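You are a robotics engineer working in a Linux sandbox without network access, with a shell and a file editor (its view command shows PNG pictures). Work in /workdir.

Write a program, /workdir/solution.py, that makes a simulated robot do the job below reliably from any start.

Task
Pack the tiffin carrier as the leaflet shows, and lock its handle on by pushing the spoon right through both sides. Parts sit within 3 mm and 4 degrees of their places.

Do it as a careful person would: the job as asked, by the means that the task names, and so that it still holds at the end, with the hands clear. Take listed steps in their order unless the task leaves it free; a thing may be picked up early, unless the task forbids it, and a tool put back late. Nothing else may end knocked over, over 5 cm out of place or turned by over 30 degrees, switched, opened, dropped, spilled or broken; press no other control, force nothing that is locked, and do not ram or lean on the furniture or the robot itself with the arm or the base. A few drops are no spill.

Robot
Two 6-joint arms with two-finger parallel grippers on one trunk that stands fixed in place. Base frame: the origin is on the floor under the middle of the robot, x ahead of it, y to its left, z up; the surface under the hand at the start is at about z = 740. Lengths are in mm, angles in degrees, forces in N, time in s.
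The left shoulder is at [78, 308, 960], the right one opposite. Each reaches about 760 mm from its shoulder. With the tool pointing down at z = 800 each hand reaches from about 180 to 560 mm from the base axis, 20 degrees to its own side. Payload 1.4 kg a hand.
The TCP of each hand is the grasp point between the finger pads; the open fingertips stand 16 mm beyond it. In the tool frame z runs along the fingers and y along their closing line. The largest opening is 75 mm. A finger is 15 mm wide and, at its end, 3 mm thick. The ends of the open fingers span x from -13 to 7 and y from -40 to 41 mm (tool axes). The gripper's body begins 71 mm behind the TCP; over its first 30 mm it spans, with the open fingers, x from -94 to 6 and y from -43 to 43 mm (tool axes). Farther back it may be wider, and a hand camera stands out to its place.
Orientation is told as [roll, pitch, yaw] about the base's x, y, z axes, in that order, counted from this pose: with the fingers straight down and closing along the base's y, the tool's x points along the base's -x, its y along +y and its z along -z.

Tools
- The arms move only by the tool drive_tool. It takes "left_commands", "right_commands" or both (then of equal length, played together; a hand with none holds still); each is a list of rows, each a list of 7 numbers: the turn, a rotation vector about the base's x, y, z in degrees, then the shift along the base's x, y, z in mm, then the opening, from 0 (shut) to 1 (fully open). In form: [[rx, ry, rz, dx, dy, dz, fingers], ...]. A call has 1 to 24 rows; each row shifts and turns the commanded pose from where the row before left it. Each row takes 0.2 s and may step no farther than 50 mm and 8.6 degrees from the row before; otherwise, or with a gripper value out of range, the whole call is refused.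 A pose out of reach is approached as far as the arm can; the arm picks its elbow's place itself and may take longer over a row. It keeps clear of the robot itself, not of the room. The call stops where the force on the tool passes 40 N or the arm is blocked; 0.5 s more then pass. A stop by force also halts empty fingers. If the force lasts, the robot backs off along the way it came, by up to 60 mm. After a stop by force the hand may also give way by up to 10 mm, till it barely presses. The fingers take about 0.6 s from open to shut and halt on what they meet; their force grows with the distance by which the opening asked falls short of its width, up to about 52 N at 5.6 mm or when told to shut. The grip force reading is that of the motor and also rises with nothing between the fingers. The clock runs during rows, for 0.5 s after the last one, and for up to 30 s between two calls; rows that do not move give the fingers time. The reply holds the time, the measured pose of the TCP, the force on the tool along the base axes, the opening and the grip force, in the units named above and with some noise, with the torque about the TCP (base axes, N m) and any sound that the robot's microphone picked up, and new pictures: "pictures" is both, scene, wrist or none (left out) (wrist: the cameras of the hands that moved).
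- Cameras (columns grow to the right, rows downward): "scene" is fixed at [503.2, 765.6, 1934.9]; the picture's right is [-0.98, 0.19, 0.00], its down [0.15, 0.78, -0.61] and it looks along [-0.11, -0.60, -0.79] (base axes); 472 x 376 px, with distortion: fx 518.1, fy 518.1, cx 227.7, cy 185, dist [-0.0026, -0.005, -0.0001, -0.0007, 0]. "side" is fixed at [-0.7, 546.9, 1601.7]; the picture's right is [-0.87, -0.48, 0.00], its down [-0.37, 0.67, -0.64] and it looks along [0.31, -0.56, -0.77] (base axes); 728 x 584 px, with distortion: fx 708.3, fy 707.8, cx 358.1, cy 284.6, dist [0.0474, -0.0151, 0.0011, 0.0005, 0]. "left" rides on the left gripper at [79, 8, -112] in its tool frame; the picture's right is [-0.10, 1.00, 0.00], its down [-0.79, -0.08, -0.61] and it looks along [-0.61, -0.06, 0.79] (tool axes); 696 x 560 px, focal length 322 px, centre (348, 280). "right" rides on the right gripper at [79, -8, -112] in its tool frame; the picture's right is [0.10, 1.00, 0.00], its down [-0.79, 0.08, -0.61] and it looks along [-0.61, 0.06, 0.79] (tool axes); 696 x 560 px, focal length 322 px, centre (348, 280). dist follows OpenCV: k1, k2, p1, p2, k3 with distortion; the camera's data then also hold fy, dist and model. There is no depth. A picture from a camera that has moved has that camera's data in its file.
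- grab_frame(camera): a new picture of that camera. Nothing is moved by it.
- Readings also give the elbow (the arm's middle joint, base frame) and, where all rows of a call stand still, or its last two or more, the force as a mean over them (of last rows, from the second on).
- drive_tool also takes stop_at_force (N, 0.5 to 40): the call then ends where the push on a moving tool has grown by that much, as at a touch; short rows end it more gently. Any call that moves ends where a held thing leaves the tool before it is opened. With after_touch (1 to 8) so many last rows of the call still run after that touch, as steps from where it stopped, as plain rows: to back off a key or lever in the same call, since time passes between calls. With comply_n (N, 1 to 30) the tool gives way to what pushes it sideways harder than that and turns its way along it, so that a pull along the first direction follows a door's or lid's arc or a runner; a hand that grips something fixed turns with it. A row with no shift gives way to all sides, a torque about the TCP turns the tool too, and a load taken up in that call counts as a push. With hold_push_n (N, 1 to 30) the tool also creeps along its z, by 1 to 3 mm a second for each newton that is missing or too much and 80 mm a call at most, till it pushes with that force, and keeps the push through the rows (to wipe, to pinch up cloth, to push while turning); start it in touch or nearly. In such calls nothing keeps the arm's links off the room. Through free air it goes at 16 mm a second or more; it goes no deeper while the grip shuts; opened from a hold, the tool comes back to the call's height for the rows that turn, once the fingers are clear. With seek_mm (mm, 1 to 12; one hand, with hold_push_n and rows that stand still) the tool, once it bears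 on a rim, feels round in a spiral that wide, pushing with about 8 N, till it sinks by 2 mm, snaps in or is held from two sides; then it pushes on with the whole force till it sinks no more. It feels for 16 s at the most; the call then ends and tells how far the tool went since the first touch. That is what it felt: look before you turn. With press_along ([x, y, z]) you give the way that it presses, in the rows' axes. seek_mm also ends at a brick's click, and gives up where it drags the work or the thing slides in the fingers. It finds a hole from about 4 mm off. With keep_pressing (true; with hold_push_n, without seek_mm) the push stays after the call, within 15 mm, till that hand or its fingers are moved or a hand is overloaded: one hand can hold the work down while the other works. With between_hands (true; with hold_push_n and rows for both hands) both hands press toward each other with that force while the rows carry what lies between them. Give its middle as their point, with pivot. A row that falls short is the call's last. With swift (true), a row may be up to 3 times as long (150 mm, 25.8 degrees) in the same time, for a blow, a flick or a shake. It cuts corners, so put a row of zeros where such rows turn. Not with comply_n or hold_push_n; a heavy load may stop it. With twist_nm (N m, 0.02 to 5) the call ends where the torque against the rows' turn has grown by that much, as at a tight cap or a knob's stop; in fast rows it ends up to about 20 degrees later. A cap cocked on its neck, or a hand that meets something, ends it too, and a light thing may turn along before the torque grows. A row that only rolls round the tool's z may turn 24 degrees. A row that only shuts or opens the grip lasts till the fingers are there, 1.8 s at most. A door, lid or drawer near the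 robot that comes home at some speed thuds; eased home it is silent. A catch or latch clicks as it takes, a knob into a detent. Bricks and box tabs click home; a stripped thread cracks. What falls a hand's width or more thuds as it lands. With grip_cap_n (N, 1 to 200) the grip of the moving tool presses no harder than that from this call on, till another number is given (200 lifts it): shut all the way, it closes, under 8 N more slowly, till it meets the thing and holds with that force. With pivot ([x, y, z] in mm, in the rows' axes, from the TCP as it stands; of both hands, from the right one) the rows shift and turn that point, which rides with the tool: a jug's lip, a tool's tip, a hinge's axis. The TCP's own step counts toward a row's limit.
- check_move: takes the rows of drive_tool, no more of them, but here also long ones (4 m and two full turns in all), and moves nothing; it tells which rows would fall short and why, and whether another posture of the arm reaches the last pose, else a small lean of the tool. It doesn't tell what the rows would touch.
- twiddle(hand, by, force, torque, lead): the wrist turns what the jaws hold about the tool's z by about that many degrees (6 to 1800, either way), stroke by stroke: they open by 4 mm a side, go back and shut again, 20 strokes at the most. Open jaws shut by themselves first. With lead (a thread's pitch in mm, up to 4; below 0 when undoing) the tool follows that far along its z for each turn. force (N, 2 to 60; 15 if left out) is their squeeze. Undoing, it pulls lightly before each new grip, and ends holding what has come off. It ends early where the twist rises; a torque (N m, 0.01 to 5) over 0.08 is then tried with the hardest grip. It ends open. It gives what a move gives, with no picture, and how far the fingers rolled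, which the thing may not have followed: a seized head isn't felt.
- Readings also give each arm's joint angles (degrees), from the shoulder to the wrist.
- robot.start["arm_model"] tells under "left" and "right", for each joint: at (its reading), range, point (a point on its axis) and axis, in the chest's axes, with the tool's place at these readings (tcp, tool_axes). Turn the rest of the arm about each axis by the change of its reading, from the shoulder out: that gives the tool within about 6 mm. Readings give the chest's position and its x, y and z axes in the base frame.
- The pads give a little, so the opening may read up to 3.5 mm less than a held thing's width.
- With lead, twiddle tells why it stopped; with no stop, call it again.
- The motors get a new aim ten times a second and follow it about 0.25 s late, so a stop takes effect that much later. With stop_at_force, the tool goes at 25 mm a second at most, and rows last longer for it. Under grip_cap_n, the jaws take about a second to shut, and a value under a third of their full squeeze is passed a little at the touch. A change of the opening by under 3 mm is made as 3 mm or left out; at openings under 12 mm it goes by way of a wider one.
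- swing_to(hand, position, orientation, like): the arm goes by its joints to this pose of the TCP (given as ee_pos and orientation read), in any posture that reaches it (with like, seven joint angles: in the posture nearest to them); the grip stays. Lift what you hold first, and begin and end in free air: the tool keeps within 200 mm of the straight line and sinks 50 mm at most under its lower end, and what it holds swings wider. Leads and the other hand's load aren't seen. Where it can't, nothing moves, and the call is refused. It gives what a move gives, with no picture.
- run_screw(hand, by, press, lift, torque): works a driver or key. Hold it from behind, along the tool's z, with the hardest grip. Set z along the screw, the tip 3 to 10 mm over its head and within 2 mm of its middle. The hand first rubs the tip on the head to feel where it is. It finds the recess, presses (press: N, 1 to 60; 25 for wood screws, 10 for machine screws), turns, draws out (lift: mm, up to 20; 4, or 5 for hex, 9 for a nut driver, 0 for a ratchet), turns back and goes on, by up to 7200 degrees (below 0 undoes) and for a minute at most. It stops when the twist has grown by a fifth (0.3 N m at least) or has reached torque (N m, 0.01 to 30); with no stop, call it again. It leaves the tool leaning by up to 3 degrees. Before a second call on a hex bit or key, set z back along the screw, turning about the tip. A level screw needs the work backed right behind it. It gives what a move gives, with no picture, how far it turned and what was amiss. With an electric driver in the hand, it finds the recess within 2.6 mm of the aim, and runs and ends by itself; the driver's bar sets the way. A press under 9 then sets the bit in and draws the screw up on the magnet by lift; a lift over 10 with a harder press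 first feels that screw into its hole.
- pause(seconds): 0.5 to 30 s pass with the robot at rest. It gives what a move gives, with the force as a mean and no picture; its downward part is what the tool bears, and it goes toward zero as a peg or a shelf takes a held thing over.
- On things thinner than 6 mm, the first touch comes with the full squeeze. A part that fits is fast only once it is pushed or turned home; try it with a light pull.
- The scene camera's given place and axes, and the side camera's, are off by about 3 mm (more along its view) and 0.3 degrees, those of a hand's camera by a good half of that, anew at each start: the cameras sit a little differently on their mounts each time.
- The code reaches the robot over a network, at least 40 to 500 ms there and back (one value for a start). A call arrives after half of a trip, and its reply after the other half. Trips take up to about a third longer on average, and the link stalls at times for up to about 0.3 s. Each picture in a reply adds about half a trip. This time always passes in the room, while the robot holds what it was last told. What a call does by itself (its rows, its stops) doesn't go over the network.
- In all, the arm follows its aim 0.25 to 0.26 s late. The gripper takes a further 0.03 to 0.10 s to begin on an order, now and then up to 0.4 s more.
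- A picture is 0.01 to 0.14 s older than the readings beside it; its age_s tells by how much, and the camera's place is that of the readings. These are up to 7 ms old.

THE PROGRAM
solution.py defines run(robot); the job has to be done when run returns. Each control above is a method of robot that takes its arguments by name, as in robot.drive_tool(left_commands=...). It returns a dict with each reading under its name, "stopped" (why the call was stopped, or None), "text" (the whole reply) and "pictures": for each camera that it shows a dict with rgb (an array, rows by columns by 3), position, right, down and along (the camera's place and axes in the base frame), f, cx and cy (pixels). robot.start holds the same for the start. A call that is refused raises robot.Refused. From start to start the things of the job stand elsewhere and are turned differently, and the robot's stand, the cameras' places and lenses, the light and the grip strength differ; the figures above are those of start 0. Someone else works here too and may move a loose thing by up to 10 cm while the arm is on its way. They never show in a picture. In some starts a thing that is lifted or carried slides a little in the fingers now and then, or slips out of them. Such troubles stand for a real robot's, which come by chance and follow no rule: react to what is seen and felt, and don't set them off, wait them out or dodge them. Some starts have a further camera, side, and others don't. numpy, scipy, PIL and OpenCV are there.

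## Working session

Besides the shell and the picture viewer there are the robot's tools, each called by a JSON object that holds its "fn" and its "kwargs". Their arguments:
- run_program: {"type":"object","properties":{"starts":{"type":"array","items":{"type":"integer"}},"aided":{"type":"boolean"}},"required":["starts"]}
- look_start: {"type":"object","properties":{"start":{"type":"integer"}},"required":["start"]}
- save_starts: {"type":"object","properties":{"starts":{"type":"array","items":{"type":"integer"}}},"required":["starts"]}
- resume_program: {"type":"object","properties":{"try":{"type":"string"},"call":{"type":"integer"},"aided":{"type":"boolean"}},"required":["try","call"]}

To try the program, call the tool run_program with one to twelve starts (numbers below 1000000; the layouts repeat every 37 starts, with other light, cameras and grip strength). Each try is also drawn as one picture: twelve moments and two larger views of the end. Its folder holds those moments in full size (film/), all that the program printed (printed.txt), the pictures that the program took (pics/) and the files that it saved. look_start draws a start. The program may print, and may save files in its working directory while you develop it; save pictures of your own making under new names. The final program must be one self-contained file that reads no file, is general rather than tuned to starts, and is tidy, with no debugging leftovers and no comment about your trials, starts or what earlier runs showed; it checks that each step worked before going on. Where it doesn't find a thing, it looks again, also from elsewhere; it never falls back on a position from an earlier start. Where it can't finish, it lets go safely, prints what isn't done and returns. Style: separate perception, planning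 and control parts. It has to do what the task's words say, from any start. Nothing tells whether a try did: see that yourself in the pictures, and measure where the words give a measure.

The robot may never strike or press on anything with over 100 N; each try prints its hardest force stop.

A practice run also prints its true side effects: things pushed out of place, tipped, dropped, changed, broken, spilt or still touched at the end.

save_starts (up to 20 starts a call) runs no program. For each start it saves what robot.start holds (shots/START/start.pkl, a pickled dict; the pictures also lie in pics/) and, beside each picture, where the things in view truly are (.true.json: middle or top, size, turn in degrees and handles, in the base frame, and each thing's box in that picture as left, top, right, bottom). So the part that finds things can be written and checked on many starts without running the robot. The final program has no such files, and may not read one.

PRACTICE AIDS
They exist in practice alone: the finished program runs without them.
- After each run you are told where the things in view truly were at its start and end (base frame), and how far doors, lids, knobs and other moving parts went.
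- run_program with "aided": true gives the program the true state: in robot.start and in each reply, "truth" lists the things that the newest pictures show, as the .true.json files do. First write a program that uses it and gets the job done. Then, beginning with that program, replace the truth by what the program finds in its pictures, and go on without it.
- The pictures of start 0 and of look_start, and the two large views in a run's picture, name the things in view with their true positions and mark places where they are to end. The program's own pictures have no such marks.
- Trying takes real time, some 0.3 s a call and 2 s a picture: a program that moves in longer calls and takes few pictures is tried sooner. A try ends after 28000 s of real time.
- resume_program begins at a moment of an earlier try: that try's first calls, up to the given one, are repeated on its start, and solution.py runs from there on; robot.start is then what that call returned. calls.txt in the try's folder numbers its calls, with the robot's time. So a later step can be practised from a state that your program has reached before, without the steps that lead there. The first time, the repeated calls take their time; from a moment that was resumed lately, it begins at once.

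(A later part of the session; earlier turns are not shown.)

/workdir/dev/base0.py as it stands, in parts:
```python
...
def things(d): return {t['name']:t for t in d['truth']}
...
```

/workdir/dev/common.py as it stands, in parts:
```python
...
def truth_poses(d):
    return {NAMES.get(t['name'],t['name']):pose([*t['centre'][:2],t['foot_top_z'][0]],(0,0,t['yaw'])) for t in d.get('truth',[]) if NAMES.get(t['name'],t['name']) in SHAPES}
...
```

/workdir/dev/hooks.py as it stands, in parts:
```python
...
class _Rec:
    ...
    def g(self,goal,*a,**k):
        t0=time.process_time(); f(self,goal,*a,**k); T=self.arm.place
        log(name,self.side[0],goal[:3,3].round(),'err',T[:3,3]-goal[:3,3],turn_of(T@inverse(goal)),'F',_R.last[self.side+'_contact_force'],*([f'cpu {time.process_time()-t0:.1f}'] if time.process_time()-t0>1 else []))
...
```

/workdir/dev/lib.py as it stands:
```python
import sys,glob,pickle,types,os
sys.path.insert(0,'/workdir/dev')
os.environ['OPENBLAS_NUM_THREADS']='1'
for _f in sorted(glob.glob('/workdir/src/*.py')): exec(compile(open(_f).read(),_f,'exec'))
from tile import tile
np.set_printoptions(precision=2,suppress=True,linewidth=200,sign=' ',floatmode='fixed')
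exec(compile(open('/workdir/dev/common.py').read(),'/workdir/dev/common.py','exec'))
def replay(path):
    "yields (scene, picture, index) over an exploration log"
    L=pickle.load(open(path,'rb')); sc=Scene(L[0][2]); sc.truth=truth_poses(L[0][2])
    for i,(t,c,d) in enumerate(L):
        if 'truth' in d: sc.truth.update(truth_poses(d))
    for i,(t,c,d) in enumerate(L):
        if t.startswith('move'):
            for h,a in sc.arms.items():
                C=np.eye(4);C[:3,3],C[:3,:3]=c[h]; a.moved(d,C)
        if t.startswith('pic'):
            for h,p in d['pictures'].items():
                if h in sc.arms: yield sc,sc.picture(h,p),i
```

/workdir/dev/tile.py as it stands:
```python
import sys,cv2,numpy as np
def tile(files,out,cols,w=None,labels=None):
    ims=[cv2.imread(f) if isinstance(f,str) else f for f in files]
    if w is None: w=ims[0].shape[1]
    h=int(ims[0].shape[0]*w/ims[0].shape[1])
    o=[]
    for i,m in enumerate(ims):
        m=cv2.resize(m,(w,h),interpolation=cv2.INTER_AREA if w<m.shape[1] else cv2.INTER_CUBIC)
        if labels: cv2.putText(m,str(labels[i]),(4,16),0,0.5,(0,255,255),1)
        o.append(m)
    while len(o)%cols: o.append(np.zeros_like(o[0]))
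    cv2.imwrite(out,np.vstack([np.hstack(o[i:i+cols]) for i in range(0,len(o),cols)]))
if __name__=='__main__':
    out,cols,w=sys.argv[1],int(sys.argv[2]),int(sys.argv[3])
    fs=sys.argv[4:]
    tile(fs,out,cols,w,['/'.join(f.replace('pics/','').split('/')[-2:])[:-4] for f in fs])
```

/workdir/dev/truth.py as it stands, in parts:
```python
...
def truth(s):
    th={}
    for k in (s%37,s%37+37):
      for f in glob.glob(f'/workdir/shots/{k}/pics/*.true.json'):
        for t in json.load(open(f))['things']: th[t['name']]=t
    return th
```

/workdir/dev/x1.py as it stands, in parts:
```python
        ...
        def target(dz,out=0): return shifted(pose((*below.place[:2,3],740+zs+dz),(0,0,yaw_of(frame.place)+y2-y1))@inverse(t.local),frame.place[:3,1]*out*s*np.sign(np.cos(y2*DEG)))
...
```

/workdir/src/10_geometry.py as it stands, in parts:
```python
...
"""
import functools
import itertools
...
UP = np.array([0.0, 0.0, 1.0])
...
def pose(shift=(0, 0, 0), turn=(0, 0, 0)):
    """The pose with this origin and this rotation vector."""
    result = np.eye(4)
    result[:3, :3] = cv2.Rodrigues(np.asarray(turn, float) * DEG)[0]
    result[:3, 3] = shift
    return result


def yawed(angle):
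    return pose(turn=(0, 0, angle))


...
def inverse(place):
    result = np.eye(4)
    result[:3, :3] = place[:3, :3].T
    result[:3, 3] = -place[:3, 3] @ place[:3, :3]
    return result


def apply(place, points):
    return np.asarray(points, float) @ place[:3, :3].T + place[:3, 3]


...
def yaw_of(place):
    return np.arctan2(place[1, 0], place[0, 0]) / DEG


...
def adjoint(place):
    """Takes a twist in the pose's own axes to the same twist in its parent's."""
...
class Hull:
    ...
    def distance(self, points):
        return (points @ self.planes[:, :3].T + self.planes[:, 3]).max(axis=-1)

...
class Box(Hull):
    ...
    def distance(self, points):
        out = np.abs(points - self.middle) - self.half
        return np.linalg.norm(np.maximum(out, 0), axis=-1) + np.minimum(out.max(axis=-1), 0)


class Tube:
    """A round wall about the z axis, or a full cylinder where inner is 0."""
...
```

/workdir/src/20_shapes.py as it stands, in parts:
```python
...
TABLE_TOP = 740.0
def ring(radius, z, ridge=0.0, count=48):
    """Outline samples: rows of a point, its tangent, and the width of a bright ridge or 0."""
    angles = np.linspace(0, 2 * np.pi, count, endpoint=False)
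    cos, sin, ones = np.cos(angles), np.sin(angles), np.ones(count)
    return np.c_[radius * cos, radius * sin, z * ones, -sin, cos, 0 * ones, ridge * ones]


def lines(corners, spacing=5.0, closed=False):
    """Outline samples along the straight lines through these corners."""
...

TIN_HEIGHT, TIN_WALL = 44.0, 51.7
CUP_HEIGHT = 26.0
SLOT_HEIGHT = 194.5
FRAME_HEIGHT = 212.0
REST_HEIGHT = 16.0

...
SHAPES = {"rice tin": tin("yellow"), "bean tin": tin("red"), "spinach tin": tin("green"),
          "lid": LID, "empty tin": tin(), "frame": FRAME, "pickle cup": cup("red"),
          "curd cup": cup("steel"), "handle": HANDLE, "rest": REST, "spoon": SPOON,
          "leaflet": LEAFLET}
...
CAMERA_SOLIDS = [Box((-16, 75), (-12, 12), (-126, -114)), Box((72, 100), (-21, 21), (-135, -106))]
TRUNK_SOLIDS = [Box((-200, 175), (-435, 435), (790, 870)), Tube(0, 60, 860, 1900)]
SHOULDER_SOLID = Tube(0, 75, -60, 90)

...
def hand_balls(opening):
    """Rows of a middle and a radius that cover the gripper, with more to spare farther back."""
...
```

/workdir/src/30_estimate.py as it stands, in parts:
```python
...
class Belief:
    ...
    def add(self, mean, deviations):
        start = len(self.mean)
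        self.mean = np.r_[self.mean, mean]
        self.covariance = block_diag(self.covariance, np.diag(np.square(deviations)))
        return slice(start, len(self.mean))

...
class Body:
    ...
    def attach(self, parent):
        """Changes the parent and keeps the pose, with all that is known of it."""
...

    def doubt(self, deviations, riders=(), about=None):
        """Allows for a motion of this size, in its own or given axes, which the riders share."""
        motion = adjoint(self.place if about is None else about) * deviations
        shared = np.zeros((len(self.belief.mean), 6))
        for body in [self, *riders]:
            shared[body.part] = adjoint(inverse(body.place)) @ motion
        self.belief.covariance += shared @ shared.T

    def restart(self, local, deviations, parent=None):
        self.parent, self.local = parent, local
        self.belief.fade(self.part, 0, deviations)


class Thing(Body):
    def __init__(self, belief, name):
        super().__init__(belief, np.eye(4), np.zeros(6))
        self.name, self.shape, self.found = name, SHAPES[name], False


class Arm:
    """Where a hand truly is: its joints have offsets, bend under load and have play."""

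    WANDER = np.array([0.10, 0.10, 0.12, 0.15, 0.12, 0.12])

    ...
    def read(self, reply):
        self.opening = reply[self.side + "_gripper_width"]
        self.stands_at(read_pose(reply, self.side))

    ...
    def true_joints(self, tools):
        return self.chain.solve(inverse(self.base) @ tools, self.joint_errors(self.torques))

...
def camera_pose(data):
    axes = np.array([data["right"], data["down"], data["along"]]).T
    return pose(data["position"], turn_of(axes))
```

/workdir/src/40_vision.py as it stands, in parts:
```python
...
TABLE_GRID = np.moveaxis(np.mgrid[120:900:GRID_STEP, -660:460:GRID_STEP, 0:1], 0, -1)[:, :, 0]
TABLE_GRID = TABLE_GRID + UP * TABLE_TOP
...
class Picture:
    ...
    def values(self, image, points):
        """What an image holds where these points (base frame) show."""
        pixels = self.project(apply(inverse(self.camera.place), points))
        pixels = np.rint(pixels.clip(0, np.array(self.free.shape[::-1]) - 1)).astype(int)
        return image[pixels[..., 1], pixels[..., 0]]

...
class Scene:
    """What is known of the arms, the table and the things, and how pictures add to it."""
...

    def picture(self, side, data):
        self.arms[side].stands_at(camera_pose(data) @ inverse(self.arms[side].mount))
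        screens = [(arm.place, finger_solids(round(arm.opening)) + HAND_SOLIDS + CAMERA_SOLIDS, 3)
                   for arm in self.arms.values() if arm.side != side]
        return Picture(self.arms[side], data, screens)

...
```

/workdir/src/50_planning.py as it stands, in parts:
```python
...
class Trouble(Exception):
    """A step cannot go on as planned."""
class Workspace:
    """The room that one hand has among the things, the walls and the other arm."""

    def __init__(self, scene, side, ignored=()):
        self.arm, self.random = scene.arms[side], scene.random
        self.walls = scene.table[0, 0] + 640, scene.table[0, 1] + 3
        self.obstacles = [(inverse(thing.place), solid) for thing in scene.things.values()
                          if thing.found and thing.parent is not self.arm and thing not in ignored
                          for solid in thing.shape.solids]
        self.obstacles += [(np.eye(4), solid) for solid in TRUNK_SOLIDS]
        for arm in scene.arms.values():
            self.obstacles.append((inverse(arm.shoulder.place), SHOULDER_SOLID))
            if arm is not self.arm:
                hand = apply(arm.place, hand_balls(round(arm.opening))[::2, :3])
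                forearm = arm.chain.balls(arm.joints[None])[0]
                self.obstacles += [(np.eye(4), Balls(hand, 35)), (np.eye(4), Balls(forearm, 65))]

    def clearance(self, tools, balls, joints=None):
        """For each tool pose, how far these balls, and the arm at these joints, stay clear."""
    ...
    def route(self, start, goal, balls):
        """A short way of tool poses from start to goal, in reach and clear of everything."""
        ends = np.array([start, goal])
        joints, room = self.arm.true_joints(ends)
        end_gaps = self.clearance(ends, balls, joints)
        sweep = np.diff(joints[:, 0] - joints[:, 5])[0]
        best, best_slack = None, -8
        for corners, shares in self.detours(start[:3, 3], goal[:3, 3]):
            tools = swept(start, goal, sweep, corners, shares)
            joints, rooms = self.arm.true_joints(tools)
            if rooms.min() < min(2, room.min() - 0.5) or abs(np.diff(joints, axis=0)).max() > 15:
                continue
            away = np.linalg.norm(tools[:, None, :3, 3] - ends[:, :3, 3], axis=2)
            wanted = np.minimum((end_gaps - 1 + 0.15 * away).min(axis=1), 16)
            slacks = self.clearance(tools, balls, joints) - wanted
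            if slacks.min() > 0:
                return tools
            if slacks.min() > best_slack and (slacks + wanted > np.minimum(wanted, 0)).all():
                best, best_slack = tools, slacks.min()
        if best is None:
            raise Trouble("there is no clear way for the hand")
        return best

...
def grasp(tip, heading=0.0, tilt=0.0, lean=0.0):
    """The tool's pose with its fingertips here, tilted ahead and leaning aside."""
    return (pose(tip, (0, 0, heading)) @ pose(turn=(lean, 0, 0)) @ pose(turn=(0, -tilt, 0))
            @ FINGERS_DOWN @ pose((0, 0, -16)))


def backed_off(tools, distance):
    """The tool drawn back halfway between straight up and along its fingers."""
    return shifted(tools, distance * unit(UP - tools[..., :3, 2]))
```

```bash
cd /workdir && python3 - <<'E'
import re
p='src/50_planning.py'; s=open(p).read()
s=s.replace("""            if arm is not self.arm:
                hand""","""            if arm is not self.arm and arm not in ignored:
                hand""")
s=s.replace("abs(np.diff(joints, axis=0)).max() > 15","abs(np.diff(joints, axis=0)).max() > 45")
s=s.replace('''    """The room that one hand has among the things, the walls and the other arm."""
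''','''    """The room that one hand has among the things, the walls and the other arm."""
''')
s+='''

def load_balls(thing, grip):
    """Small balls, in the tool's axes, on the outline of a thing held with this grip."""
    points = apply(inverse(grip), thing.shape.points)
    return np.c_[points, np.full(len(points), 2.0)]


class Hold:
    """How a kind of thing is held.

    Its grips are pairs of a penalty and the tool's pose in the thing's axes. Its spins are
    pairs of a penalty and a turn of the grip about the vertical through the pivot; where the
    thing is not round, the closing fingers turn it into line.
    """

    def __init__(self, grips, width, mass, spins=None, pivot=(0, 0, 0), loose=14):
        self.penalties, self.grips = map(np.array, zip(*grips))
        self.spin_penalties, angles = zip(*(spins or [(0, angle) for angle in range(0, 360, 10)]))
        self.spins = np.array([pose(pivot, (0, 0, angle)) @ inverse(pose(pivot)) for angle in angles])
        self.width, self.wide, self.loose, self.mass = width, width + 18, width + loose, mass


def tin_hold(mass):
    return Hold([(abs(tilt - 12) / 10, grasp((0, side * TIN_WALL, 28), 0, tilt))
                 for side in (-1, 1) for tilt in range(-10, 50, 10)], 3, mass)


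CUP_HOLD = Hold([(abs(tilt - 15) / 10, grasp((0, 0, 11), 0, tilt)) for tilt in range(0, 41, 8)],
                42, 0.05, loose=8)
LID_HOLD = Hold([(abs(tilt - 15) / 10, grasp((0, 0, 14), 0, tilt)) for tilt in range(0, 46, 9)],
                21, 0.08)
HANDLE_HOLD = Hold([(abs(tilt - 15) / 10, grasp((0, 0, 62), 0, tilt) @ pose((4, 0, 12)))
                    for tilt in range(-10, 70, 10)], 15, 0.1,
                   [((skew / 10) ** 2, end + skew) for end in (0, 180) for skew in range(-40, 41, 10)])
SPOON_HOLD = Hold([(abs(tilt - 25) / 10, grasp((38, 0, -3), 180, tilt)) for tilt in range(15, 56, 10)],
                  12, 0.03, [((skew / 10) ** 2, skew) for skew in range(-40, 41, 5)], (36, 0, 0))
HOLDS = {"rice tin": tin_hold(0.25), "spinach tin": tin_hold(0.25), "bean tin": tin_hold(0.25),
         "empty tin": tin_hold(0.1), "pickle cup": CUP_HOLD, "curd cup": CUP_HOLD,
         "lid": LID_HOLD, "handle": HANDLE_HOLD, "spoon": SPOON_HOLD}


class Target:
    """Where a thing is to go: level, at an offset from the foot of the stack or of a spot.

    Each of its ways lists the offsets, in its own axes, over which the thing may come in.
    """

    def __init__(self, offset, ways, yaws=range(0, 360, 5), below=None, frame=None):
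        self.offset, self.ways, self.yaws, self.below, self.frame = offset, ways, yaws, below, frame

    def place(self, shift=(0, 0, 0), yaw=0):
        foot = pose(UP * TABLE_TOP)
        if self.frame:
            foot = pose((*self.below.place[:2, 3], TABLE_TOP), UP * yaw_of(self.frame.place))
        return foot @ pose(np.add(self.offset, shift), UP * yaw)


def packing_targets(things):
    """The leaflet's steps in their order. The spoon's bowl ends on the frame's +x side."""
    frame = below = things["frame"]
    targets, height = {}, FRAME_FLOOR
    for name in ("rice tin", "spinach tin", "bean tin", "empty tin"):
        above = FRAME_HEIGHT + 15 - height
        ways = [[(0, side * 70, lift), (0, side * 30, lift), (0, 0, lift)]
                for lift in np.arange(16, above - 30, 35) for side in (-1, 1)]
        targets[name] = Target(UP * height, ways + [[UP * above]], below=below, frame=frame)
        below, height = things[name], height + TIN_PITCH
    for name, offset, entry, yaws in [
            ("pickle cup", (24, 0, height - TIN_PITCH + 4.5), UP * 55, range(0, 360, 5)),
            ("curd cup", (-24, 0, height - TIN_PITCH + 4.5), UP * 55, range(0, 360, 5)),
            ("lid", UP * height, UP * 65, range(0, 360, 5)),
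            ("handle", UP * 180.5, UP * 55, (0, 180)),
            ("spoon", (15, 0, SLOT_HEIGHT - 5.2), (160, 0, 0), (0,))]:
        targets[name] = Target(offset, [[entry]], yaws, below, frame)
    return targets


Plan = collections.namedtuple("Plan", "cost side spin grip target yaw way", defaults=[None] * 6)
NO_PLAN = Plan(np.inf)


def cheapest(plans):
    return min(plans, key=lambda plan: plan.cost, default=NO_PLAN)


class Carry:
    """Plans how one hand takes a thing to a target, with the other arm out of the way."""

    def __init__(self, scene, side, thing):
        self.side, self.thing, self.hold = side, thing, HOLDS[thing.name]
        ignored = [thing, *scene.arms.values()]
        self.space = Workspace(scene, side, ignored)
        self.load_space = Workspace(scene, side, ignored + scene.stack())

    def from_place(self, place, target):
        hold = self.hold
        tools = (place @ hold.spins[:, None] @ hold.grips).reshape(-1, 4, 4)
        costs = self.space.cost(tools, hold.wide) + self.space.cost(backed_off(tools, 55), hold.wide)
        costs = costs.reshape(len(hold.spins), -1) + np.add.outer(hold.spin_penalties, hold.penalties)
        return self.with_grips(hold.grips, target, costs.min(axis=0), hold.spins[costs.argmin(axis=0)])

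    def with_grips(self, grips, target, grip_costs=(0.0,), spins=(None,)):
        tools = np.array([target.place(yaw=yaw) for yaw in target.yaws])[:, None] @ grips
        tools, loose, best = tools.reshape(-1, 4, 4), self.hold.loose, NO_PLAN
        costs = 2 * self.space.cost(tools, loose) + self.space.cost(backed_off(tools, 45), loose)
        costs = costs.reshape(-1, len(grips)) + grip_costs
        for turn, index in zip(*np.unravel_index(np.argsort(costs, axis=None)[:30], costs.shape)):
            grip, yaw = grips[index], target.yaws[turn]
            for way in target.ways:
                cost = costs[turn, index] + way[0][2] / 20
                if cost + 2 < best.cost:
                    cost += self.way_cost([target.place(shift, yaw) @ grip for shift in way], grip)
                    best = cheapest([best, Plan(cost, self.side, spins[index], grip, target, yaw, way)])
        return best

    def way_cost(self, tools, grip):
        gap = self.load_space.clearance(np.array(tools), load_balls(self.thing, grip)).min()
        return self.space.cost(np.array(tools), self.hold.width).max() + (30 / gap if gap > 6 else np.inf)


def table_spots(scene, thing):
    """Free spots on the table where a thing can be set down, the handiest first."""
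    spots = TABLE_GRID[::6, ::6].reshape(-1, 3) + UP * 10
    gaps = np.minimum(spots[:, :2] - scene.table[0], scene.table[1] - spots[:, :2]).min(axis=1) - 15
    for to_local, solid in Workspace(scene, "left", [thing, *scene.arms.values()]).obstacles:
        gaps = np.minimum(gaps, solid.distance(apply(to_local, spots)))
    gaps -= np.linalg.norm(thing.shape.points[:, :2], axis=1).max()
    spots, gaps = spots[gaps > 10, :2], gaps[gaps > 10]
    chosen = []
    for spot in spots[np.argsort(np.linalg.norm(spots - (350, 0), axis=1) + 2000 / gaps)]:
        if all(math.dist(spot, other) > 60 for other in chosen):
            chosen.append(spot)
    return [Target((*spot, 0), [[UP * 60]], range(0, 360, 15)) for spot in chosen[:10]]


def plan_carry(scene, thing, target):
    """The best way to bring a thing to its target, or to a spot from where it can get there."""
    carries = {side: Carry(scene, side, thing) for side in scene.arms}

    def towards(goal):
        if thing.holder:
            return carries[thing.holder].with_grips(inverse(thing.local)[None], goal)
        return cheapest(carry.from_place(thing.place, goal) for carry in carries.values())

    best = towards(target)
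    if best.cost < np.inf:
        return best
    for spot in table_spots(scene, thing):
        turns = [(yaw,) for yaw in spot.yaws] if thing.shape.symmetry else [spot.yaws]
        for yaws in turns:
            first = towards(Target(spot.offset, spot.ways, yaws))
            if first.cost + 10 < best.cost:
                onward = cheapest(carry.from_place(spot.place(yaw=yaws[0]), target)
                                  for carry in carries.values())
                best = cheapest([best, first._replace(cost=first.cost + onward.cost)])
    if best.cost == np.inf:
        raise Trouble(f"no hand can bring the {thing.name} to its place")
    return best
'''
open(p,'w').write(s)
p='src/10_geometry.py'; s=open(p).read()
s=s.replace("import functools","import collections\nimport functools"); open(p,'w').write(s)
p='src/20_shapes.py'; s=open(p).read()
s=s.replace("""TIN_HEIGHT, TIN_WALL = 44.0, 51.7
CUP_HEIGHT = 26.0
SLOT_HEIGHT = 194.5
FRAME_HEIGHT = 212.0
""","""TIN_WALL, TIN_PITCH = 51.7, 39.0
FRAME_FLOOR, SLOT_HEIGHT, FRAME_HEIGHT = 8.0, 194.5, 212.0
"""); open(p,'w').write(s)
p='src/30_estimate.py'; s=open(p).read()
s=s.replace('''    def doubt(self, deviations, riders=(), about=None):
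        """Allows for a motion of this size, in its own or given axes, which the riders share."""
        motion = adjoint(self.place if about is None else about) * deviations
        shared = np.zeros((len(self.belief.mean), 6))
        for body in [self, *riders]:
            shared[body.part] = adjoint(inverse(body.place)) @ motion
        self.belief.covariance += shared @ shared.T
''','''    def doubt(self, deviations, about=None):
        """Allows for a motion of this size, in its own axes or in those of a given pose."""
        motion = adjoint(np.eye(4) if about is None else inverse(self.place) @ about) * deviations
        self.belief.covariance[self.part, self.part] += motion @ motion.T
''')
s=s.replace('''SHAPES[name], False
''','''SHAPES[name], False

    @property
    def holder(self):
        """The side whose hand holds it, if any."""
        return self.parent.side if isinstance(self.parent, Arm) else None
''')
open(p,'w').write(s)
p='src/40_vision.py'; s=open(p).read()
s=s.replace('''    def picture(self, side, data):
''','''    def stack(self):
        """The frame and all that has been packed into it."""
        frame = self.things["frame"]
        return [frame] + [thing for thing in self.things.values() if thing.parent is frame]

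    def picture(self, side, data):
''')
open(p,'w').write(s)
E
cat > dev/plan0.py <<'E'
from lib import *
from truth import truth
import time
from multiprocessing import Pool
def setup(s):
    st=pickle.load(open(f'/workdir/shots/{s}/start.pkl','rb')); sc=Scene(st); P=truth_poses({'truth':truth(s).values()})
    if 'leaflet' not in P: P['leaflet']=pose((P['spoon'][0,3]+150,P['frame'][1,3]-30,740),(0,0,-90))
    if P['frame'][1,0]>0: P['frame']=P['frame']@yawed(180)
    for n,p in P.items(): sc.things[n].restart(p,np.zeros(6)); sc.things[n].found=True
    x0=P['leaflet'][0,3]-535; y0=min(P['frame'][1,3]-380,min(p[1,3]-SHAPES[n].radius for n,p in P.items())-30)
    sc.table=np.array([[x0,y0],[x0+640,y0+750]]); return sc
def one(s):
    sc=setup(s); out=[]; t0=time.time(); T=sc.things
    for n,tg in packing_targets(T).items():
        t=T[n]
        if not t.found: out.append('?'); 
        else:
          for k in range(3):
            try: p=plan_carry(sc,t,tg)
            except Trouble: out.append(n[:4].upper()); break
            out.append(f"{n[:2]}:{p.side[0]}{p.cost:.0f}"+('' if p.target is tg else '>')+(f'^{p.way[0][2]:.0f}' if 'tin' in n and p.way[0][2]>20 else '')); t.restart(p.target.place(yaw=p.yaw),np.zeros(6))
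            if p.target is tg: break
        t.restart(tg.place(),np.zeros(6)); t.found=True; t.attach(T['frame'])
    return f'{s} {time.time()-t0:.0f}s '+' '.join(out)
if __name__=='__main__':
    for r in Pool(2).imap(one,[int(a) for a in sys.argv[1:]] or range(37)): print(r,flush=True)
E
cd dev; time python3 plan0.py
```

```text
0 5s ri:l20 sp:l19 be:l17 em:r16 pi:r59> pi:l30 cu:r38 li:r20 ha:l21 SPOO
1 5s ri:l23^51 sp:l18 be:l17 em:r16 pi:r59> pi:l30 cu:r34 li:r20 ha:l23 SPOO
2 5s ri:r20 sp:r20 be:l18 em:r15 pi:r64> pi:l38 cu:r30 li:r21 ha:l30 SPOO
3 7s ri:l24^51 sp:r24 be:r18 em:r14 pi:r31 cu:r53 li:r18 ha:l29 SPOO
4 4s ri:r27^51 sp:l23 be:l16 em:r15 pi:l28 CURD li:r20 ha:l23 SPOO
5 8s ri:l23^51 sp:l20 be:l19 em:r18 pi:l58 cu:r54 li:l24 HAND SPOO
6 5s ri:l21 sp:l19 be:l17 em:r16 pi:r50> pi:l30 cu:r35 li:r20 ha:l29 SPOO
7 6s ri:l21 sp:r21 be:l17 em:r15 pi:r57> pi:l31 cu:r29 li:r25 ha:l24 SPOO
8 5s ri:l22 sp:r21 be:r18 em:r16 pi:r74> pi:l42 cu:r33 li:r19 ha:l29 SPOO
9 4s ri:r22 sp:l19 be:r16 em:r15 pi:l30 cu:r33 li:r21 ha:l27 SPOO
10 4s ri:l20 sp:l20 be:l17 em:r17 pi:r60> pi:l32 cu:r45 li:r22 ha:l31 SPOO
11 5s ri:r24^86 sp:r22 be:r18 em:r15 pi:r34 cu:r35 li:r18 ha:r24 SPOO
12 6s ri:r28^86 sp:r23 be:l16 em:r14 pi:r37 cu:r46 li:r19 ha:l22 SPOO
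13 6s ri:l21 sp:r22 be:l17 em:r15 pi:l31 CURD li:r20 ha:l19 SPOO
14 9s ri:r22^51 sp:r20 be:l19 em:r16 PICK cu:r33 li:r22 ha:l43> ha:r26 SPOO
15 3s ri:r21 sp:r20 be:r18 em:r17 PICK cu:r36 li:r21 ha:r53 SPOO
16 8s ri:r21^51 sp:l20 be:l18 em:r15 pi:r63> pi:l38 cu:r30 li:r21 ha:l30 SPOO
17 6s ri:r28^51 sp:r23 be:l19 em:r16 pi:r44 cu:r29 li:r19 ha:l27 SPOO
18 5s ri:r26^86 sp:r24 be:l17 em:r15 pi:r40 cu:r40 li:r20 ha:l24 SPOO
19 7s ri:r23^51 sp:r20 be:l18 em:r16 pi:l46 cu:r35 li:r23 ha:l64> ha:r28 SPOO
20 4s ri:l23^51 sp:l23 be:r21^51 em:r16 pi:r30 cu:r28 li:r19 ha:r29 SPOO
21 8s ri:l21 sp:l19 be:l17 em:r15 pi:r58> pi:l31 cu:r32 li:r20 ha:l24 SPOO
22 4s ri:r19 sp:r19 be:r19 em:r16 PICK cu:r31 li:r22 ha:r33 SPOO
23 3s ri:l22^51 sp:r20 be:l17 em:r17 pi:r54> pi:l34 cu:r44 li:r24 ha:l32 SPOO
24 3s ri:l22 sp:r21 be:r20 em:r16 pi:r74> pi:l48 cu:r39 li:r21 ha:l32 SPOO
25 11s ri:r24^86 sp:r22 be:r17 em:r15 pi:r37 cu:r29 li:r21 ha:l46> ha:r28 SPOO
26 7s ri:r22 sp:r22 be:r17 em:r15 pi:r67> pi:r42 cu:r32 li:r20 ha:r36 SPOO
27 4s ri:r22 sp:r23 be:r17 em:r15 pi:r40 cu:r38 LID ha:l26 SPOO
28 11s ri:r21 sp:r20 be:r19 em:r16 PICK cu:r35 li:r23 ha:l45> ha:r29 SPOO
29 9s ri:r24 sp:r21 be:l17 em:r15 pi:r58> pi:l32 cu:r28 li:r33 ha:l25 SPOO
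30 4s ri:l24 sp:r24 be:l17 em:r15 PICK cu:r29 li:r19 ha:l27 SPOO
31 4s ri:l24 sp:r23 be:r18 em:r16 pi:r43 cu:r35 li:r19 ha:l31 SPOO
32 8s ri:r25 sp:r24 be:r17 em:r15 PICK cu:r30 li:r18 ha:l33 SPOO
33 6s ri:r22^51 sp:r21 BEAN em:r15 pi:r71> pi:r44 cu:r32 li:r20 ha:r33 SPOO
34 5s ri:l22 sp:l18 be:l16 em:r17 pi:r31 CURD li:r21 ha:l18 SPOO
35 5s ri:r20 sp:l19 be:l17 em:r16 pi:r54> pi:l33 cu:r31 li:l22 ha:l33 SPOO
36 4s ri:l23^51 sp:l20 be:l17 em:r15 pi:r41 cu:r29 li:r20 ha:l29 SPOO
real	1m49.989s
user	3m33.768s
sys	0m2.227s
```

```bash
cd /workdir && python3 - <<'E'
p='src/50_planning.py'; s=open(p).read()
s=s.replace("""grasp((0, 0, 11), 0, tilt)) for tilt in range(0, 41, 8)],
                42, 0.05, loose=8)""","""grasp((0, 0, 14), 0, tilt)) for tilt in range(0, 43, 6)],
                42, 0.05, loose=5)""")
s=s.replace("(24, 0, height","(23, 0, height").replace("(-24, 0, height","(-23, 0, height")
a=s.index("SPOON_HOLD = "); b=s.index("HOLDS = {")
s=s[:a]+"""SPOON_HOLD = Hold([(abs(tilt) / 10 + (lean / 10) ** 2, grasp((66, 0, -1), 0, tilt, lean))
                   for tilt in range(-30, 21, 10) for lean in range(-30, 36, 5)], 31, 0.03, [(0, 0)])
"""+s[b:]
open(p,'w').write(s)
E
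cd dev; time python3 plan0.py | sed -E 's/ri:[^ ]* sp:[^ ]* //; s/em:[^ ]* //'
```

```text
0 1s be:l17 pi:r49 cu:r36 li:r20 ha:l21 sp:r26
1 3s be:l17 pi:r55> pi:l27 cu:r30 li:r20 ha:l23 sp:r42
2 3s be:l18 pi:r59> pi:l36 cu:r27 li:r21 ha:l30 sp:r27
3 1s be:r18 pi:r28 cu:r42 li:r18 ha:l29 sp:r23
4 2s be:l16 pi:l26 CURD li:r20 ha:l23 sp:r32
5 7s be:l19 pi:l52 cu:r54 li:l24 HAND sp:r35
6 1s be:l17 pi:r50 cu:r36 li:r20 ha:l29 sp:r25
7 1s be:l17 pi:r57 cu:r25 li:r25 ha:l24 sp:r27
8 3s be:r18 pi:r66> pi:r37 cu:r29 li:r19 ha:l29 sp:r23
9 9s be:r16 pi:l27 cu:r29 li:r21 ha:l27 SPOO
10 3s be:l17 pi:r55> pi:l28 cu:r39 li:r22 ha:l31 sp:r34
11 1s be:r18 pi:r28 cu:r31 li:r18 ha:r24 sp:r40
12 2s be:l16 pi:r29 cu:r35 li:r19 ha:l22 sp:r28
13 10s be:l17 pi:r27 CURD li:r20 ha:l19 SPOO
14 9s be:l19 pi:r72> pi:l55 cu:r33 li:r22 ha:l43> ha:r26 sp:r42
15 2s be:r18 PICK cu:r34 li:r21 ha:r53 sp:r30
16 3s be:l18 pi:r57> pi:r35 cu:r27 li:r21 ha:l30 sp:r30
17 2s be:l19 pi:r35 cu:r26 li:r19 ha:l27 sp:r20
18 1s be:l17 pi:r32 cu:r34 li:r20 ha:l24 sp:r40
19 10s be:l18 pi:l40 cu:r33 li:r23 ha:l64> ha:r28 SPOO
20 1s be:r21^51 pi:r27 cu:r24 li:r19 ha:r29 sp:r22
21 1s be:l17 pi:r46 cu:r28 li:r20 ha:l24 sp:r24
22 3s be:r19 pi:r71> pi:r47 cu:r29 li:r22 ha:r33 sp:r38
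23 2s be:l17 pi:r51> pi:l33 cu:r37 li:r24 ha:l32 sp:r29
24 1s be:r20 pi:r63 cu:r34 li:r21 ha:l32 sp:r27
25 6s be:r17 pi:r30 cu:r25 li:r21 ha:l46> ha:r28 sp:r26
26 1s be:r17 pi:r43 cu:r28 li:r20 ha:r36 sp:r24
27 2s be:r17 pi:r32 cu:r35 LID ha:l26 sp:r25
28 9s be:r19 PICK cu:r32 li:r23 ha:l45> ha:r29 sp:r40
29 1s be:l17 pi:r59 cu:r24 li:r33 ha:l25 sp:r28
30 1s be:l17 pi:r40 cu:r26 li:r19 ha:l27 sp:r22
31 1s be:r18 pi:r36 cu:r30 li:r19 ha:l31 sp:r23
32 2s be:r17 PICK cu:r26 li:r18 ha:l33 sp:r22
33 1s BEAN pi:r46 cu:r28 li:r20 ha:r33 sp:r24
34 8s be:l16 pi:r27 CURD li:r21 ha:l18 SPOO
35 7s be:l17 pi:r48 cu:r28 li:l22 ha:l33 SPOO
36 8s be:l17 pi:r32 cu:r25 li:r20 ha:l29 SPOO
real	1m10.336s
user	2m9.078s
sys	0m2.384s
```

```bash
cd /workdir && cat > dev/plan1.py <<'E'
from plan0 import *
def diag(sc,n,tg):
    t=sc.things[n]; h=HOLDS[n]; print(n,t.place[:3,3],'table',sc.table[0])
    for side in sc.arms:
        c=Carry(sc,side,t); o=[]
        P=np.array([tg.place(yaw=y) for y in tg.yaws]); E=np.array([tg.place(tg.ways[0][0],y) for y in tg.yaws])
        for tag,tools,op in (('pick',t.place@h.spins[:,None]@h.grips,h.wide),('put',P[:,None]@h.grips,h.loose),('entry',E[:,None]@h.grips,h.width)):
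            tools=tools.reshape(-1,4,4); j,r=c.space.arm.true_joints(tools); g=c.space.clearance(tools,hand_balls(op),j)
            k=np.minimum(r-3,g).argmax(); o.append(f'{tag} ok{((r>3)&(g>0)).sum()} room {r[k]:.1f} gap {g[k]:.1f} maxroom {r.max():.0f}')
        print('  ',side,' | '.join(o))
if __name__=='__main__':
  for a in sys.argv[1:]:
    s,name=a.split(':'); sc=setup(int(s)); T=sc.things
    for n,tg in packing_targets(T).items():
        if n.startswith(name): print(s,end=' '); diag(sc,n,tg); break
        T[n].restart(tg.place(),np.zeros(6)); T[n].found=True; T[n].attach(T['frame'])
E
cd dev; python3 plan1.py 4:curd 13:curd 34:curd 15:pi 28:pi 32:pi 27:lid 33:bean 5:han 9:spo 13:spo 19:spo 35:spo 36:spo
```

```text
4 curd cup [ 219.00 -277.00  740.00] table [ 144.00 -402.00]
   left pick ok0 room -7.8 gap -6.8 maxroom 25 | put ok20 room 11.6 gap 4.7 maxroom 62 | entry ok194 room 21.3 gap 17.4 maxroom 53
   right pick ok0 room 24.2 gap -2.8 maxroom 26 | put ok49 room 38.5 gap 8.4 maxroom 62 | entry ok192 room 35.4 gap 28.7 maxroom 53
13 curd cup [232.00 -37.00 740.00] table [ 132.00 -409.00]
   left pick ok0 room 36.2 gap -0.7 maxroom 62 | put ok17 room 7.7 gap 4.7 maxroom 60 | entry ok171 room 21.6 gap 19.5 maxroom 51
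   right pick ok0 room 6.7 gap -0.7 maxroom 58 | put ok26 room 14.0 gap 6.8 maxroom 62 | entry ok269 room 23.6 gap 19.5 maxroom 59
34 curd cup [ 194.00 -266.00  740.00] table [ 129.00 -385.00]
   left pick ok0 room -14.0 gap -17.7 maxroom 30 | put ok20 room 9.8 gap 6.8 maxroom 62 | entry ok260 room 23.2 gap 21.4 maxroom 59
   right pick ok0 room 19.2 gap -16.7 maxroom 21 | put ok30 room 13.5 gap 6.8 maxroom 62 | entry ok262 room 21.6 gap 17.4 maxroom 58
15 pickle cup [ 355.00 -359.00  740.00] table [ 235.00 -501.00]
   left pick ok0 room -16.5 gap 8.0 maxroom -16 | put ok0 room 3.0 gap -0.0 maxroom 12 | entry ok8 room 5.9 gap 10.2 maxroom 6
   right pick ok154 room 54.4 gap 12.0 maxroom 57 | put ok11 room 4.6 gap 1.6 maxroom 51 | entry ok121 room 14.6 gap 10.2 maxroom 43
28 pickle cup [ 511.00 -376.00  740.00] table [ 238.00 -465.00]
   left pick ok0 room -46.5 gap 8.0 maxroom -47 | put ok0 room 3.0 gap -0.0 maxroom 13 | entry ok9 room 6.8 gap 9.2 maxroom 7
   right pick ok78 room 19.0 gap 11.4 maxroom 62 | put ok6 room 4.0 gap 1.3 maxroom 50 | entry ok117 room 15.0 gap 11.8 maxroom 42
32 pickle cup [ 232.00 -128.00  740.00] table [ 131.00 -547.00]
   left pick ok0 room 8.8 gap -1.8 maxroom 62 | put ok6 room 5.5 gap 2.8 maxroom 15 | entry ok11 room 8.1 gap 13.2 maxroom 8
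   right pick ok0 room 45.9 gap -0.7 maxroom 46 | put ok37 room 23.8 gap 6.8 maxroom 60 | entry ok327 room 22.1 gap 19.5 maxroom 60
27 lid [207.00 -35.00 740.00] table [ 146.00 -480.00]
   left pick ok0 room 42.5 gap -2.8 maxroom 62 | put ok67 room 23.7 gap 20.7 maxroom 37 | entry ok39 room 26.1 gap 40.0 maxroom 26
   right pick ok0 room 32.4 gap -2.8 maxroom 57 | put ok252 room 31.8 gap 22.7 maxroom 60 | entry ok146 room 45.6 gap 40.0 maxroom 59
33 bean tin [ 683.00   86.00  740.00] table [ 190.00 -525.00]
   left pick ok0 room 2.9 gap 1.6 maxroom 6 | put ok18 room 21.2 gap 17.0 maxroom 22 | entry ok144 room 35.7 gap 40.0 maxroom 36
   right pick ok0 room -19.2 gap 4.8 maxroom -19 | put ok99 room 28.3 gap 23.0 maxroom 61 | entry ok299 room 47.1 gap 40.0 maxroom 62
5 handle [ 568.00  265.00  740.00] table [ 244.00 -384.00]
   left pick ok57 room 47.7 gap 40.0 maxroom 62 | put ok1 room 10.2 gap 37.5 maxroom 10 | entry ok0 room 1.6 gap 40.0 maxroom 2
   right pick ok0 room -11.5 gap 23.2 maxroom -12 | put ok1 room 9.5 gap 37.5 maxroom 9 | entry ok0 room 0.9 gap 40.0 maxroom 1
9 spoon [ 535.00 -121.00  756.00] table [ 146.00 -392.00]
   left pick ok0 room -4.6 gap -7.4 maxroom -5 | put ok14 room 14.1 gap 11.1 maxroom 36 | entry ok0 room -4.5 gap 40.0 maxroom -4
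   right pick ok41 room 17.2 gap 13.2 maxroom 30 | put ok14 room 7.1 gap 12.5 maxroom 7 | entry ok36 room 23.9 gap 21.6 maxroom 37
13 spoon [ 523.00 -113.00  756.00] table [ 132.00 -409.00]
   left pick ok0 room -10.9 gap -16.9 maxroom -3 | put ok2 room 8.5 gap 4.2 maxroom 8 | entry ok0 room -40.8 gap -12.5 maxroom -41
   right pick ok30 room 18.2 gap 13.1 maxroom 34 | put ok19 room 14.7 gap 11.1 maxroom 42 | entry ok0 room 0.2 gap 2.2 maxroom 0
19 spoon [ 639.00 -145.00  756.00] table [ 254.00 -397.00]
   left pick ok0 room -31.4 gap -3.7 maxroom -31 | put ok5 room 10.7 gap 7.9 maxroom 20 | entry ok0 room -16.2 gap 40.0 maxroom -16
   right pick ok16 room 8.6 gap 5.5 maxroom 28 | put ok22 room 8.0 gap 12.1 maxroom 8 | entry ok34 room 22.8 gap 23.8 maxroom 32
35 spoon [ 587.00 -111.00  756.00] table [ 202.00 -382.00]
   left pick ok0 room -12.5 gap -6.5 maxroom -13 | put ok11 room 13.5 gap 11.1 maxroom 33 | entry ok0 room -3.9 gap 40.0 maxroom -4
   right pick ok30 room 14.9 gap 8.6 maxroom 28 | put ok3 room 4.0 gap 12.5 maxroom 4 | entry ok34 room 19.8 gap 17.5 maxroom 30
36 spoon [ 552.00 -176.00  756.00] table [ 176.00 -447.00]
   left pick ok0 room -21.4 gap -15.8 maxroom -21 | put ok21 room 8.3 gap 12.1 maxroom 8 | entry ok33 room 22.5 gap 23.5 maxroom 31
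   right pick ok39 room 15.1 gap 12.3 maxroom 36 | put ok0 room -11.3 gap 11.5 maxroom -11 | entry ok16 room 11.5 gap 10.0 maxroom 16
```

```bash
cd /workdir && cat > dev/trunk.py <<'E'
from lib import *
ims=[]
for s,cam in ((0,'side'),(34,'scene'),(34,'right'),(4,'right')):
    st=pickle.load(open(f'/workdir/shots/{s}/start.pkl','rb')); p=st['pictures'][cam]; sc=Scene(st)
    im=cv2.resize((255*(p['rgb'][...,::-1]/255.)**.6).astype('u1'),None,fx=2,fy=2)
    def draw(P,c):
        Y=apply(inverse(camera_pose(p)),P[:,:3]); Y=Y[Y[:,2]>10]
        for u in cv2.projectPoints(Y,np.zeros(3),np.zeros(3),np.array([[p['f'],0,p['cx']],[0,p['f'],p['cy']],[0,0,1]]),np.array(p.get('dist',[0.]*5)))[0][:,0] if len(Y) else []:
            if abs(u).max()<3000: cv2.circle(im,(int(u[0]*2),int(u[1]*2)),2,c,-1)
    for z in (790,870): draw(lines([(-200,-435,z),(175,-435,z),(175,435,z),(-200,435,z)],20,True),(0,0,255) if z>800 else (0,255,0))
    for z in (870,1000,1100): draw(ring(60,z,count=20),(255,0,0))
    for a in sc.arms.values():
        for z in (-60,90): draw(ring(75,z,count=24)[:,:3]+a.chain.points[0],(255,0,255))
    ims.append(im); print(a.chain.points[0],st['chest position'])
tile(ims,'/workdir/v/a.png',2,800)
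E
cd dev; python3 trunk.py
```

```text
[  60.00 -300.00  919.10] [0.0, -0.0, 960.0]
[  59.90 -300.00  918.90] [-0.1, 0.0, 959.8]
[  59.90 -300.00  918.90] [-0.1, 0.0, 959.8]
[  60.30 -300.00  919.00] [0.3, 0.0, 959.9]
```

View /workdir/v/a.png

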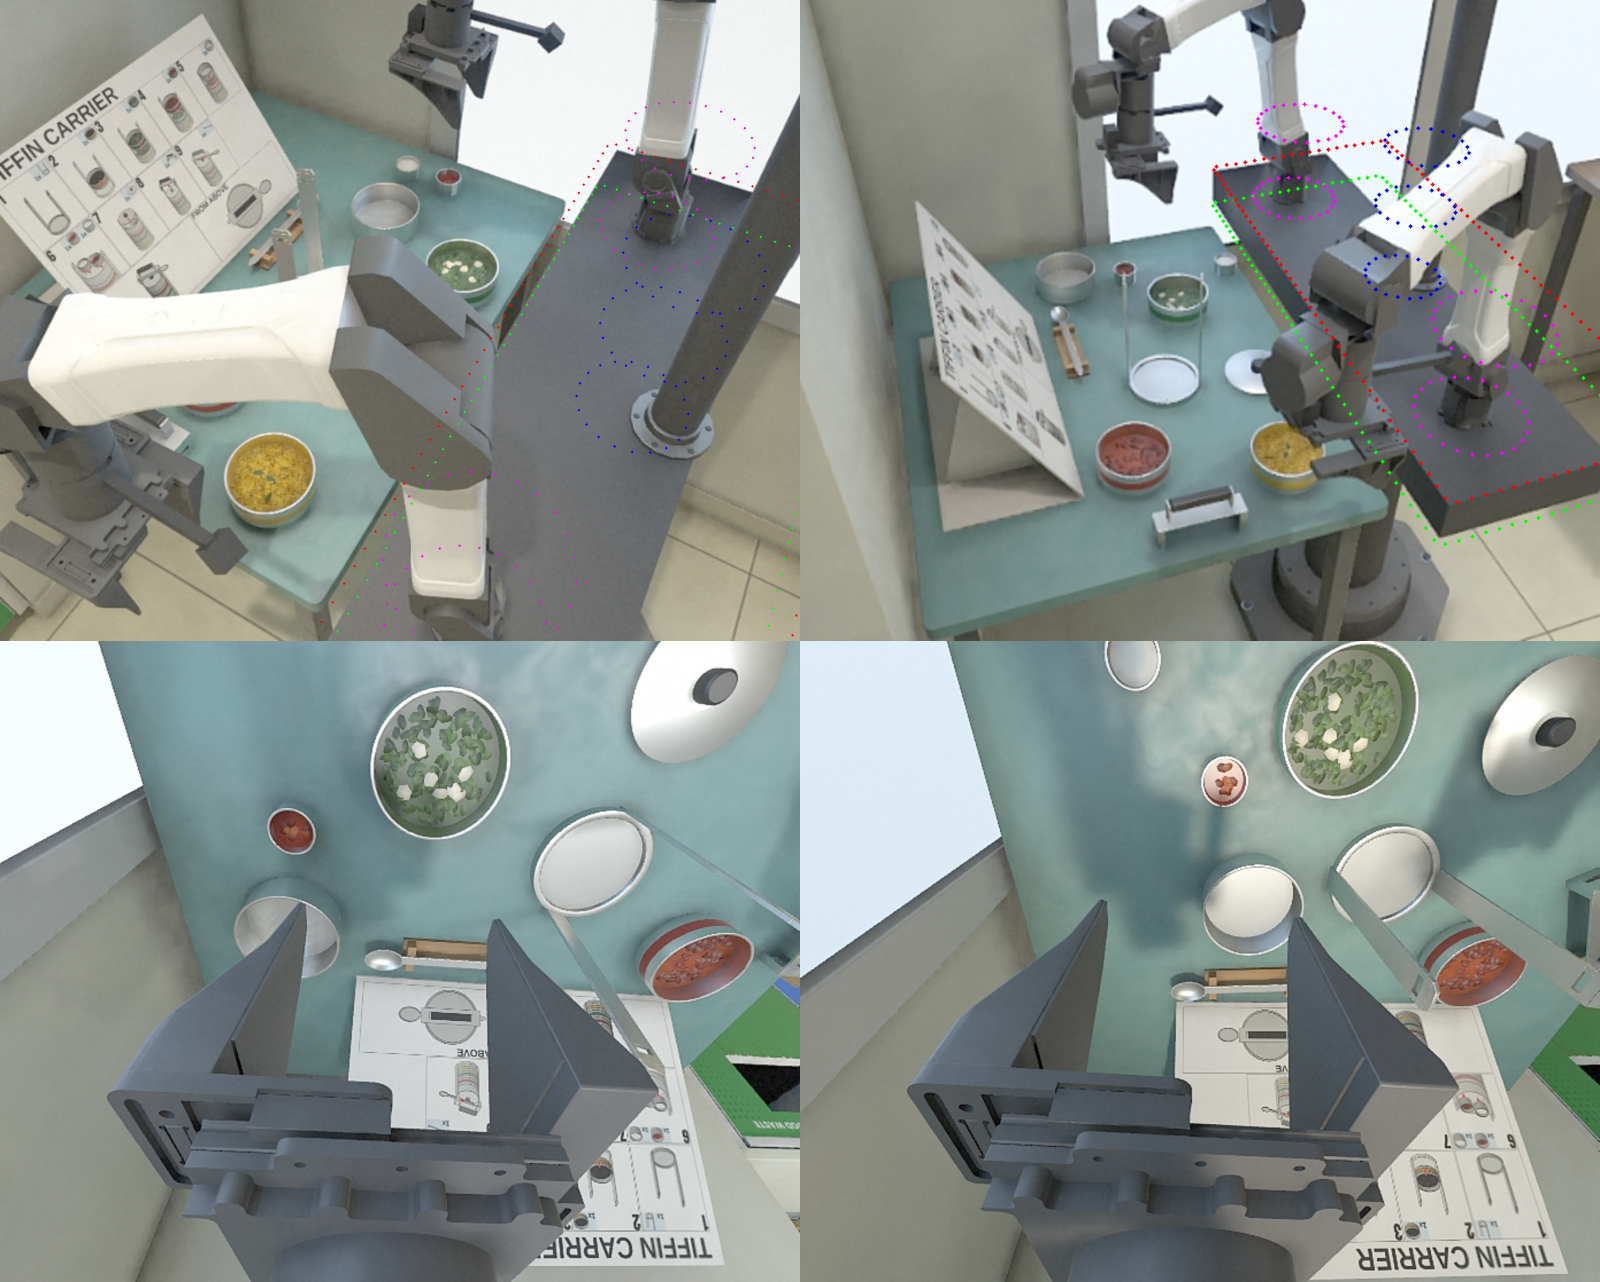

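```bash
cd /workdir && python3 - <<'E'
p='src/20_shapes.py'; s=open(p).read()
s=s.replace("""TRUNK_SOLIDS = [Box((-200, 175), (-435, 435), (790, 870)), Tube(0, 60, 860, 1900)]
SHOULDER_SOLID = Tube(0, 75, -60, 90)""","""TRUNK_SOLIDS = [Box((-130, 173), (-435, 435), (790, 869)), Box((-110, -30), (-38, 38), (860, 1900))]
SHOULDER_SOLIDS = [Tube(0, 46, -60, 0), Tube(0, 64, 0, 90)]""")
open(p,'w').write(s)
p='src/50_planning.py'; s=open(p).read()
s=s.replace("self.obstacles.append((inverse(arm.shoulder.place), SHOULDER_SOLID))","self.obstacles += [(inverse(arm.shoulder.place), solid) for solid in SHOULDER_SOLIDS]")
s=s.replace("for tilt in range(-10, 50, 10)]","for tilt in (-20, -10, 0, 10, 20, 30, 40, 46, 52)]")
s=s.replace("range(0, 43, 6)","range(-18, 49, 6)").replace("range(0, 46, 9)","range(-18, 46, 9)")
s=s.replace("UP * 180.5, UP * 55","UP * 180.5, UP * 42")
s=s.replace("range(-10, 70, 10)], 15","range(-16, 73, 8)], 15")
a=s.index("SPOON_HOLD = "); b=s.index("HOLDS = {")
s=s[:a]+"""SPOON_HOLD = Hold([(abs(tilt) / 10 + (lean / 10) ** 2 + (skew / 8) ** 2,
                    grasp((69, 0, -1), end + skew, tilt, lean) @ pose((3, 0, 0)))
                   for end in (0, 180) for skew in (-24, -12, 0, 12, 24)
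                   for tilt in (-20, 0, 20) for lean in range(-32, 33, 8)], 31, 0.03, [(0, 0)])
"""+s[b:]
open(p,'w').write(s)
E
cd dev; time python3 plan0.py | sed -E 's/ri:[^ ]* sp:[^ ]* //; s/em:[^ ]* //'
```

```text
0 1s be:l16 pi:r49 cu:r36 li:r20 ha:l20 sp:r26
1 4s be:l16 pi:r55> pi:l27 cu:r30 li:r20 ha:l22 sp:r29
2 4s be:l16 pi:r59> pi:l36 cu:r27 li:r21 ha:l29 sp:r27
3 2s be:l17 pi:r28 cu:r34 li:r18 ha:l28 sp:r23
4 2s be:l16 pi:l26 cu:r41 li:r20 ha:l22 sp:r27
5 1s be:l17 pi:l52 cu:r54 li:l24 ha:l39 sp:r34
6 1s be:l16 pi:r50 cu:r36 li:r20 ha:l28 sp:r27
7 2s be:l17 pi:r57 cu:r25 li:r23 ha:l23 sp:r23
8 4s be:l18 pi:r63> pi:r38 cu:r29 li:r19 ha:l29 sp:r23
9 2s be:r16 pi:l27 cu:r29 li:r21 ha:l26 sp:r32
10 4s be:l16 pi:r55> pi:l28 cu:r39 li:r22 ha:l30 sp:r28
11 2s be:l17 pi:r28 cu:r30 li:r18 ha:r23 sp:r27
12 2s be:l16 pi:r29 cu:r33 li:r19 ha:l21 sp:r26
13 26s be:r17 pi:r27 cu:r54> cu:r31 li:r20 ha:l18 SPOO
14 12s be:l17 pi:r72> pi:l55 cu:r33 li:r22 ha:l42> ha:r25 sp:r31
15 3s be:r17 PICK cu:r34 li:r21 ha:r46 sp:r32
16 4s be:l16 pi:r57> pi:r33 cu:r27 li:r21 ha:l29 sp:r39
17 2s be:l19 pi:r35 cu:r26 li:r18 ha:l25 sp:r20
18 2s be:l17 pi:r32 cu:r33 li:r20 ha:l23 sp:r29
19 8s be:l17 pi:l40 cu:r33 li:r23 ha:l63> ha:r30 sp:r42
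20 2s be:r21^51 pi:r27 cu:r24 li:r19 ha:r28 sp:r21
21 2s be:l16 pi:r46 cu:r28 li:r20 ha:l23 sp:r24
22 4s be:r17 pi:r71> pi:r47 cu:r29 li:r22 ha:r33 sp:r32
23 4s be:l16 pi:r51> pi:l33 cu:r37 li:r24 ha:l32 sp:r31
24 1s be:l17 pi:r63 cu:r34 li:r21 ha:l30 sp:r28
25 2s be:r17 pi:r30 cu:r25 li:r21 ha:l33 sp:r25
26 2s be:r17 pi:r43 cu:r28 li:r20 ha:r34 sp:r24
27 2s be:l16 pi:r32 cu:r32 li:r33 ha:l25 sp:r25
28 13s be:r17 PICK cu:r32 li:r23 ha:l44> ha:r29 sp:r61
29 2s be:l17 pi:r59 cu:r24 li:r27 ha:l24 sp:r26
30 2s be:l17 pi:r36 cu:r26 li:r19 ha:l26 sp:r21
31 2s be:r17 pi:r36 cu:r30 li:r19 ha:l27 sp:r23
32 2s be:r17 pi:r35 cu:r26 li:r18 ha:l29 sp:r24
33 1s be:l27 pi:r46 cu:r28 li:r20 ha:r32 sp:r25
34 19s be:l16 pi:r27 cu:r55> cu:l33 li:r20 ha:l17 SPOO
35 1s be:l16 pi:r48 cu:r28 li:l22 ha:l32 sp:r36
36 1s be:l16 pi:r32 cu:r25 li:r20 ha:l29 sp:r24
real	1m21.450s
user	2m25.567s
sys	0m3.713s
```

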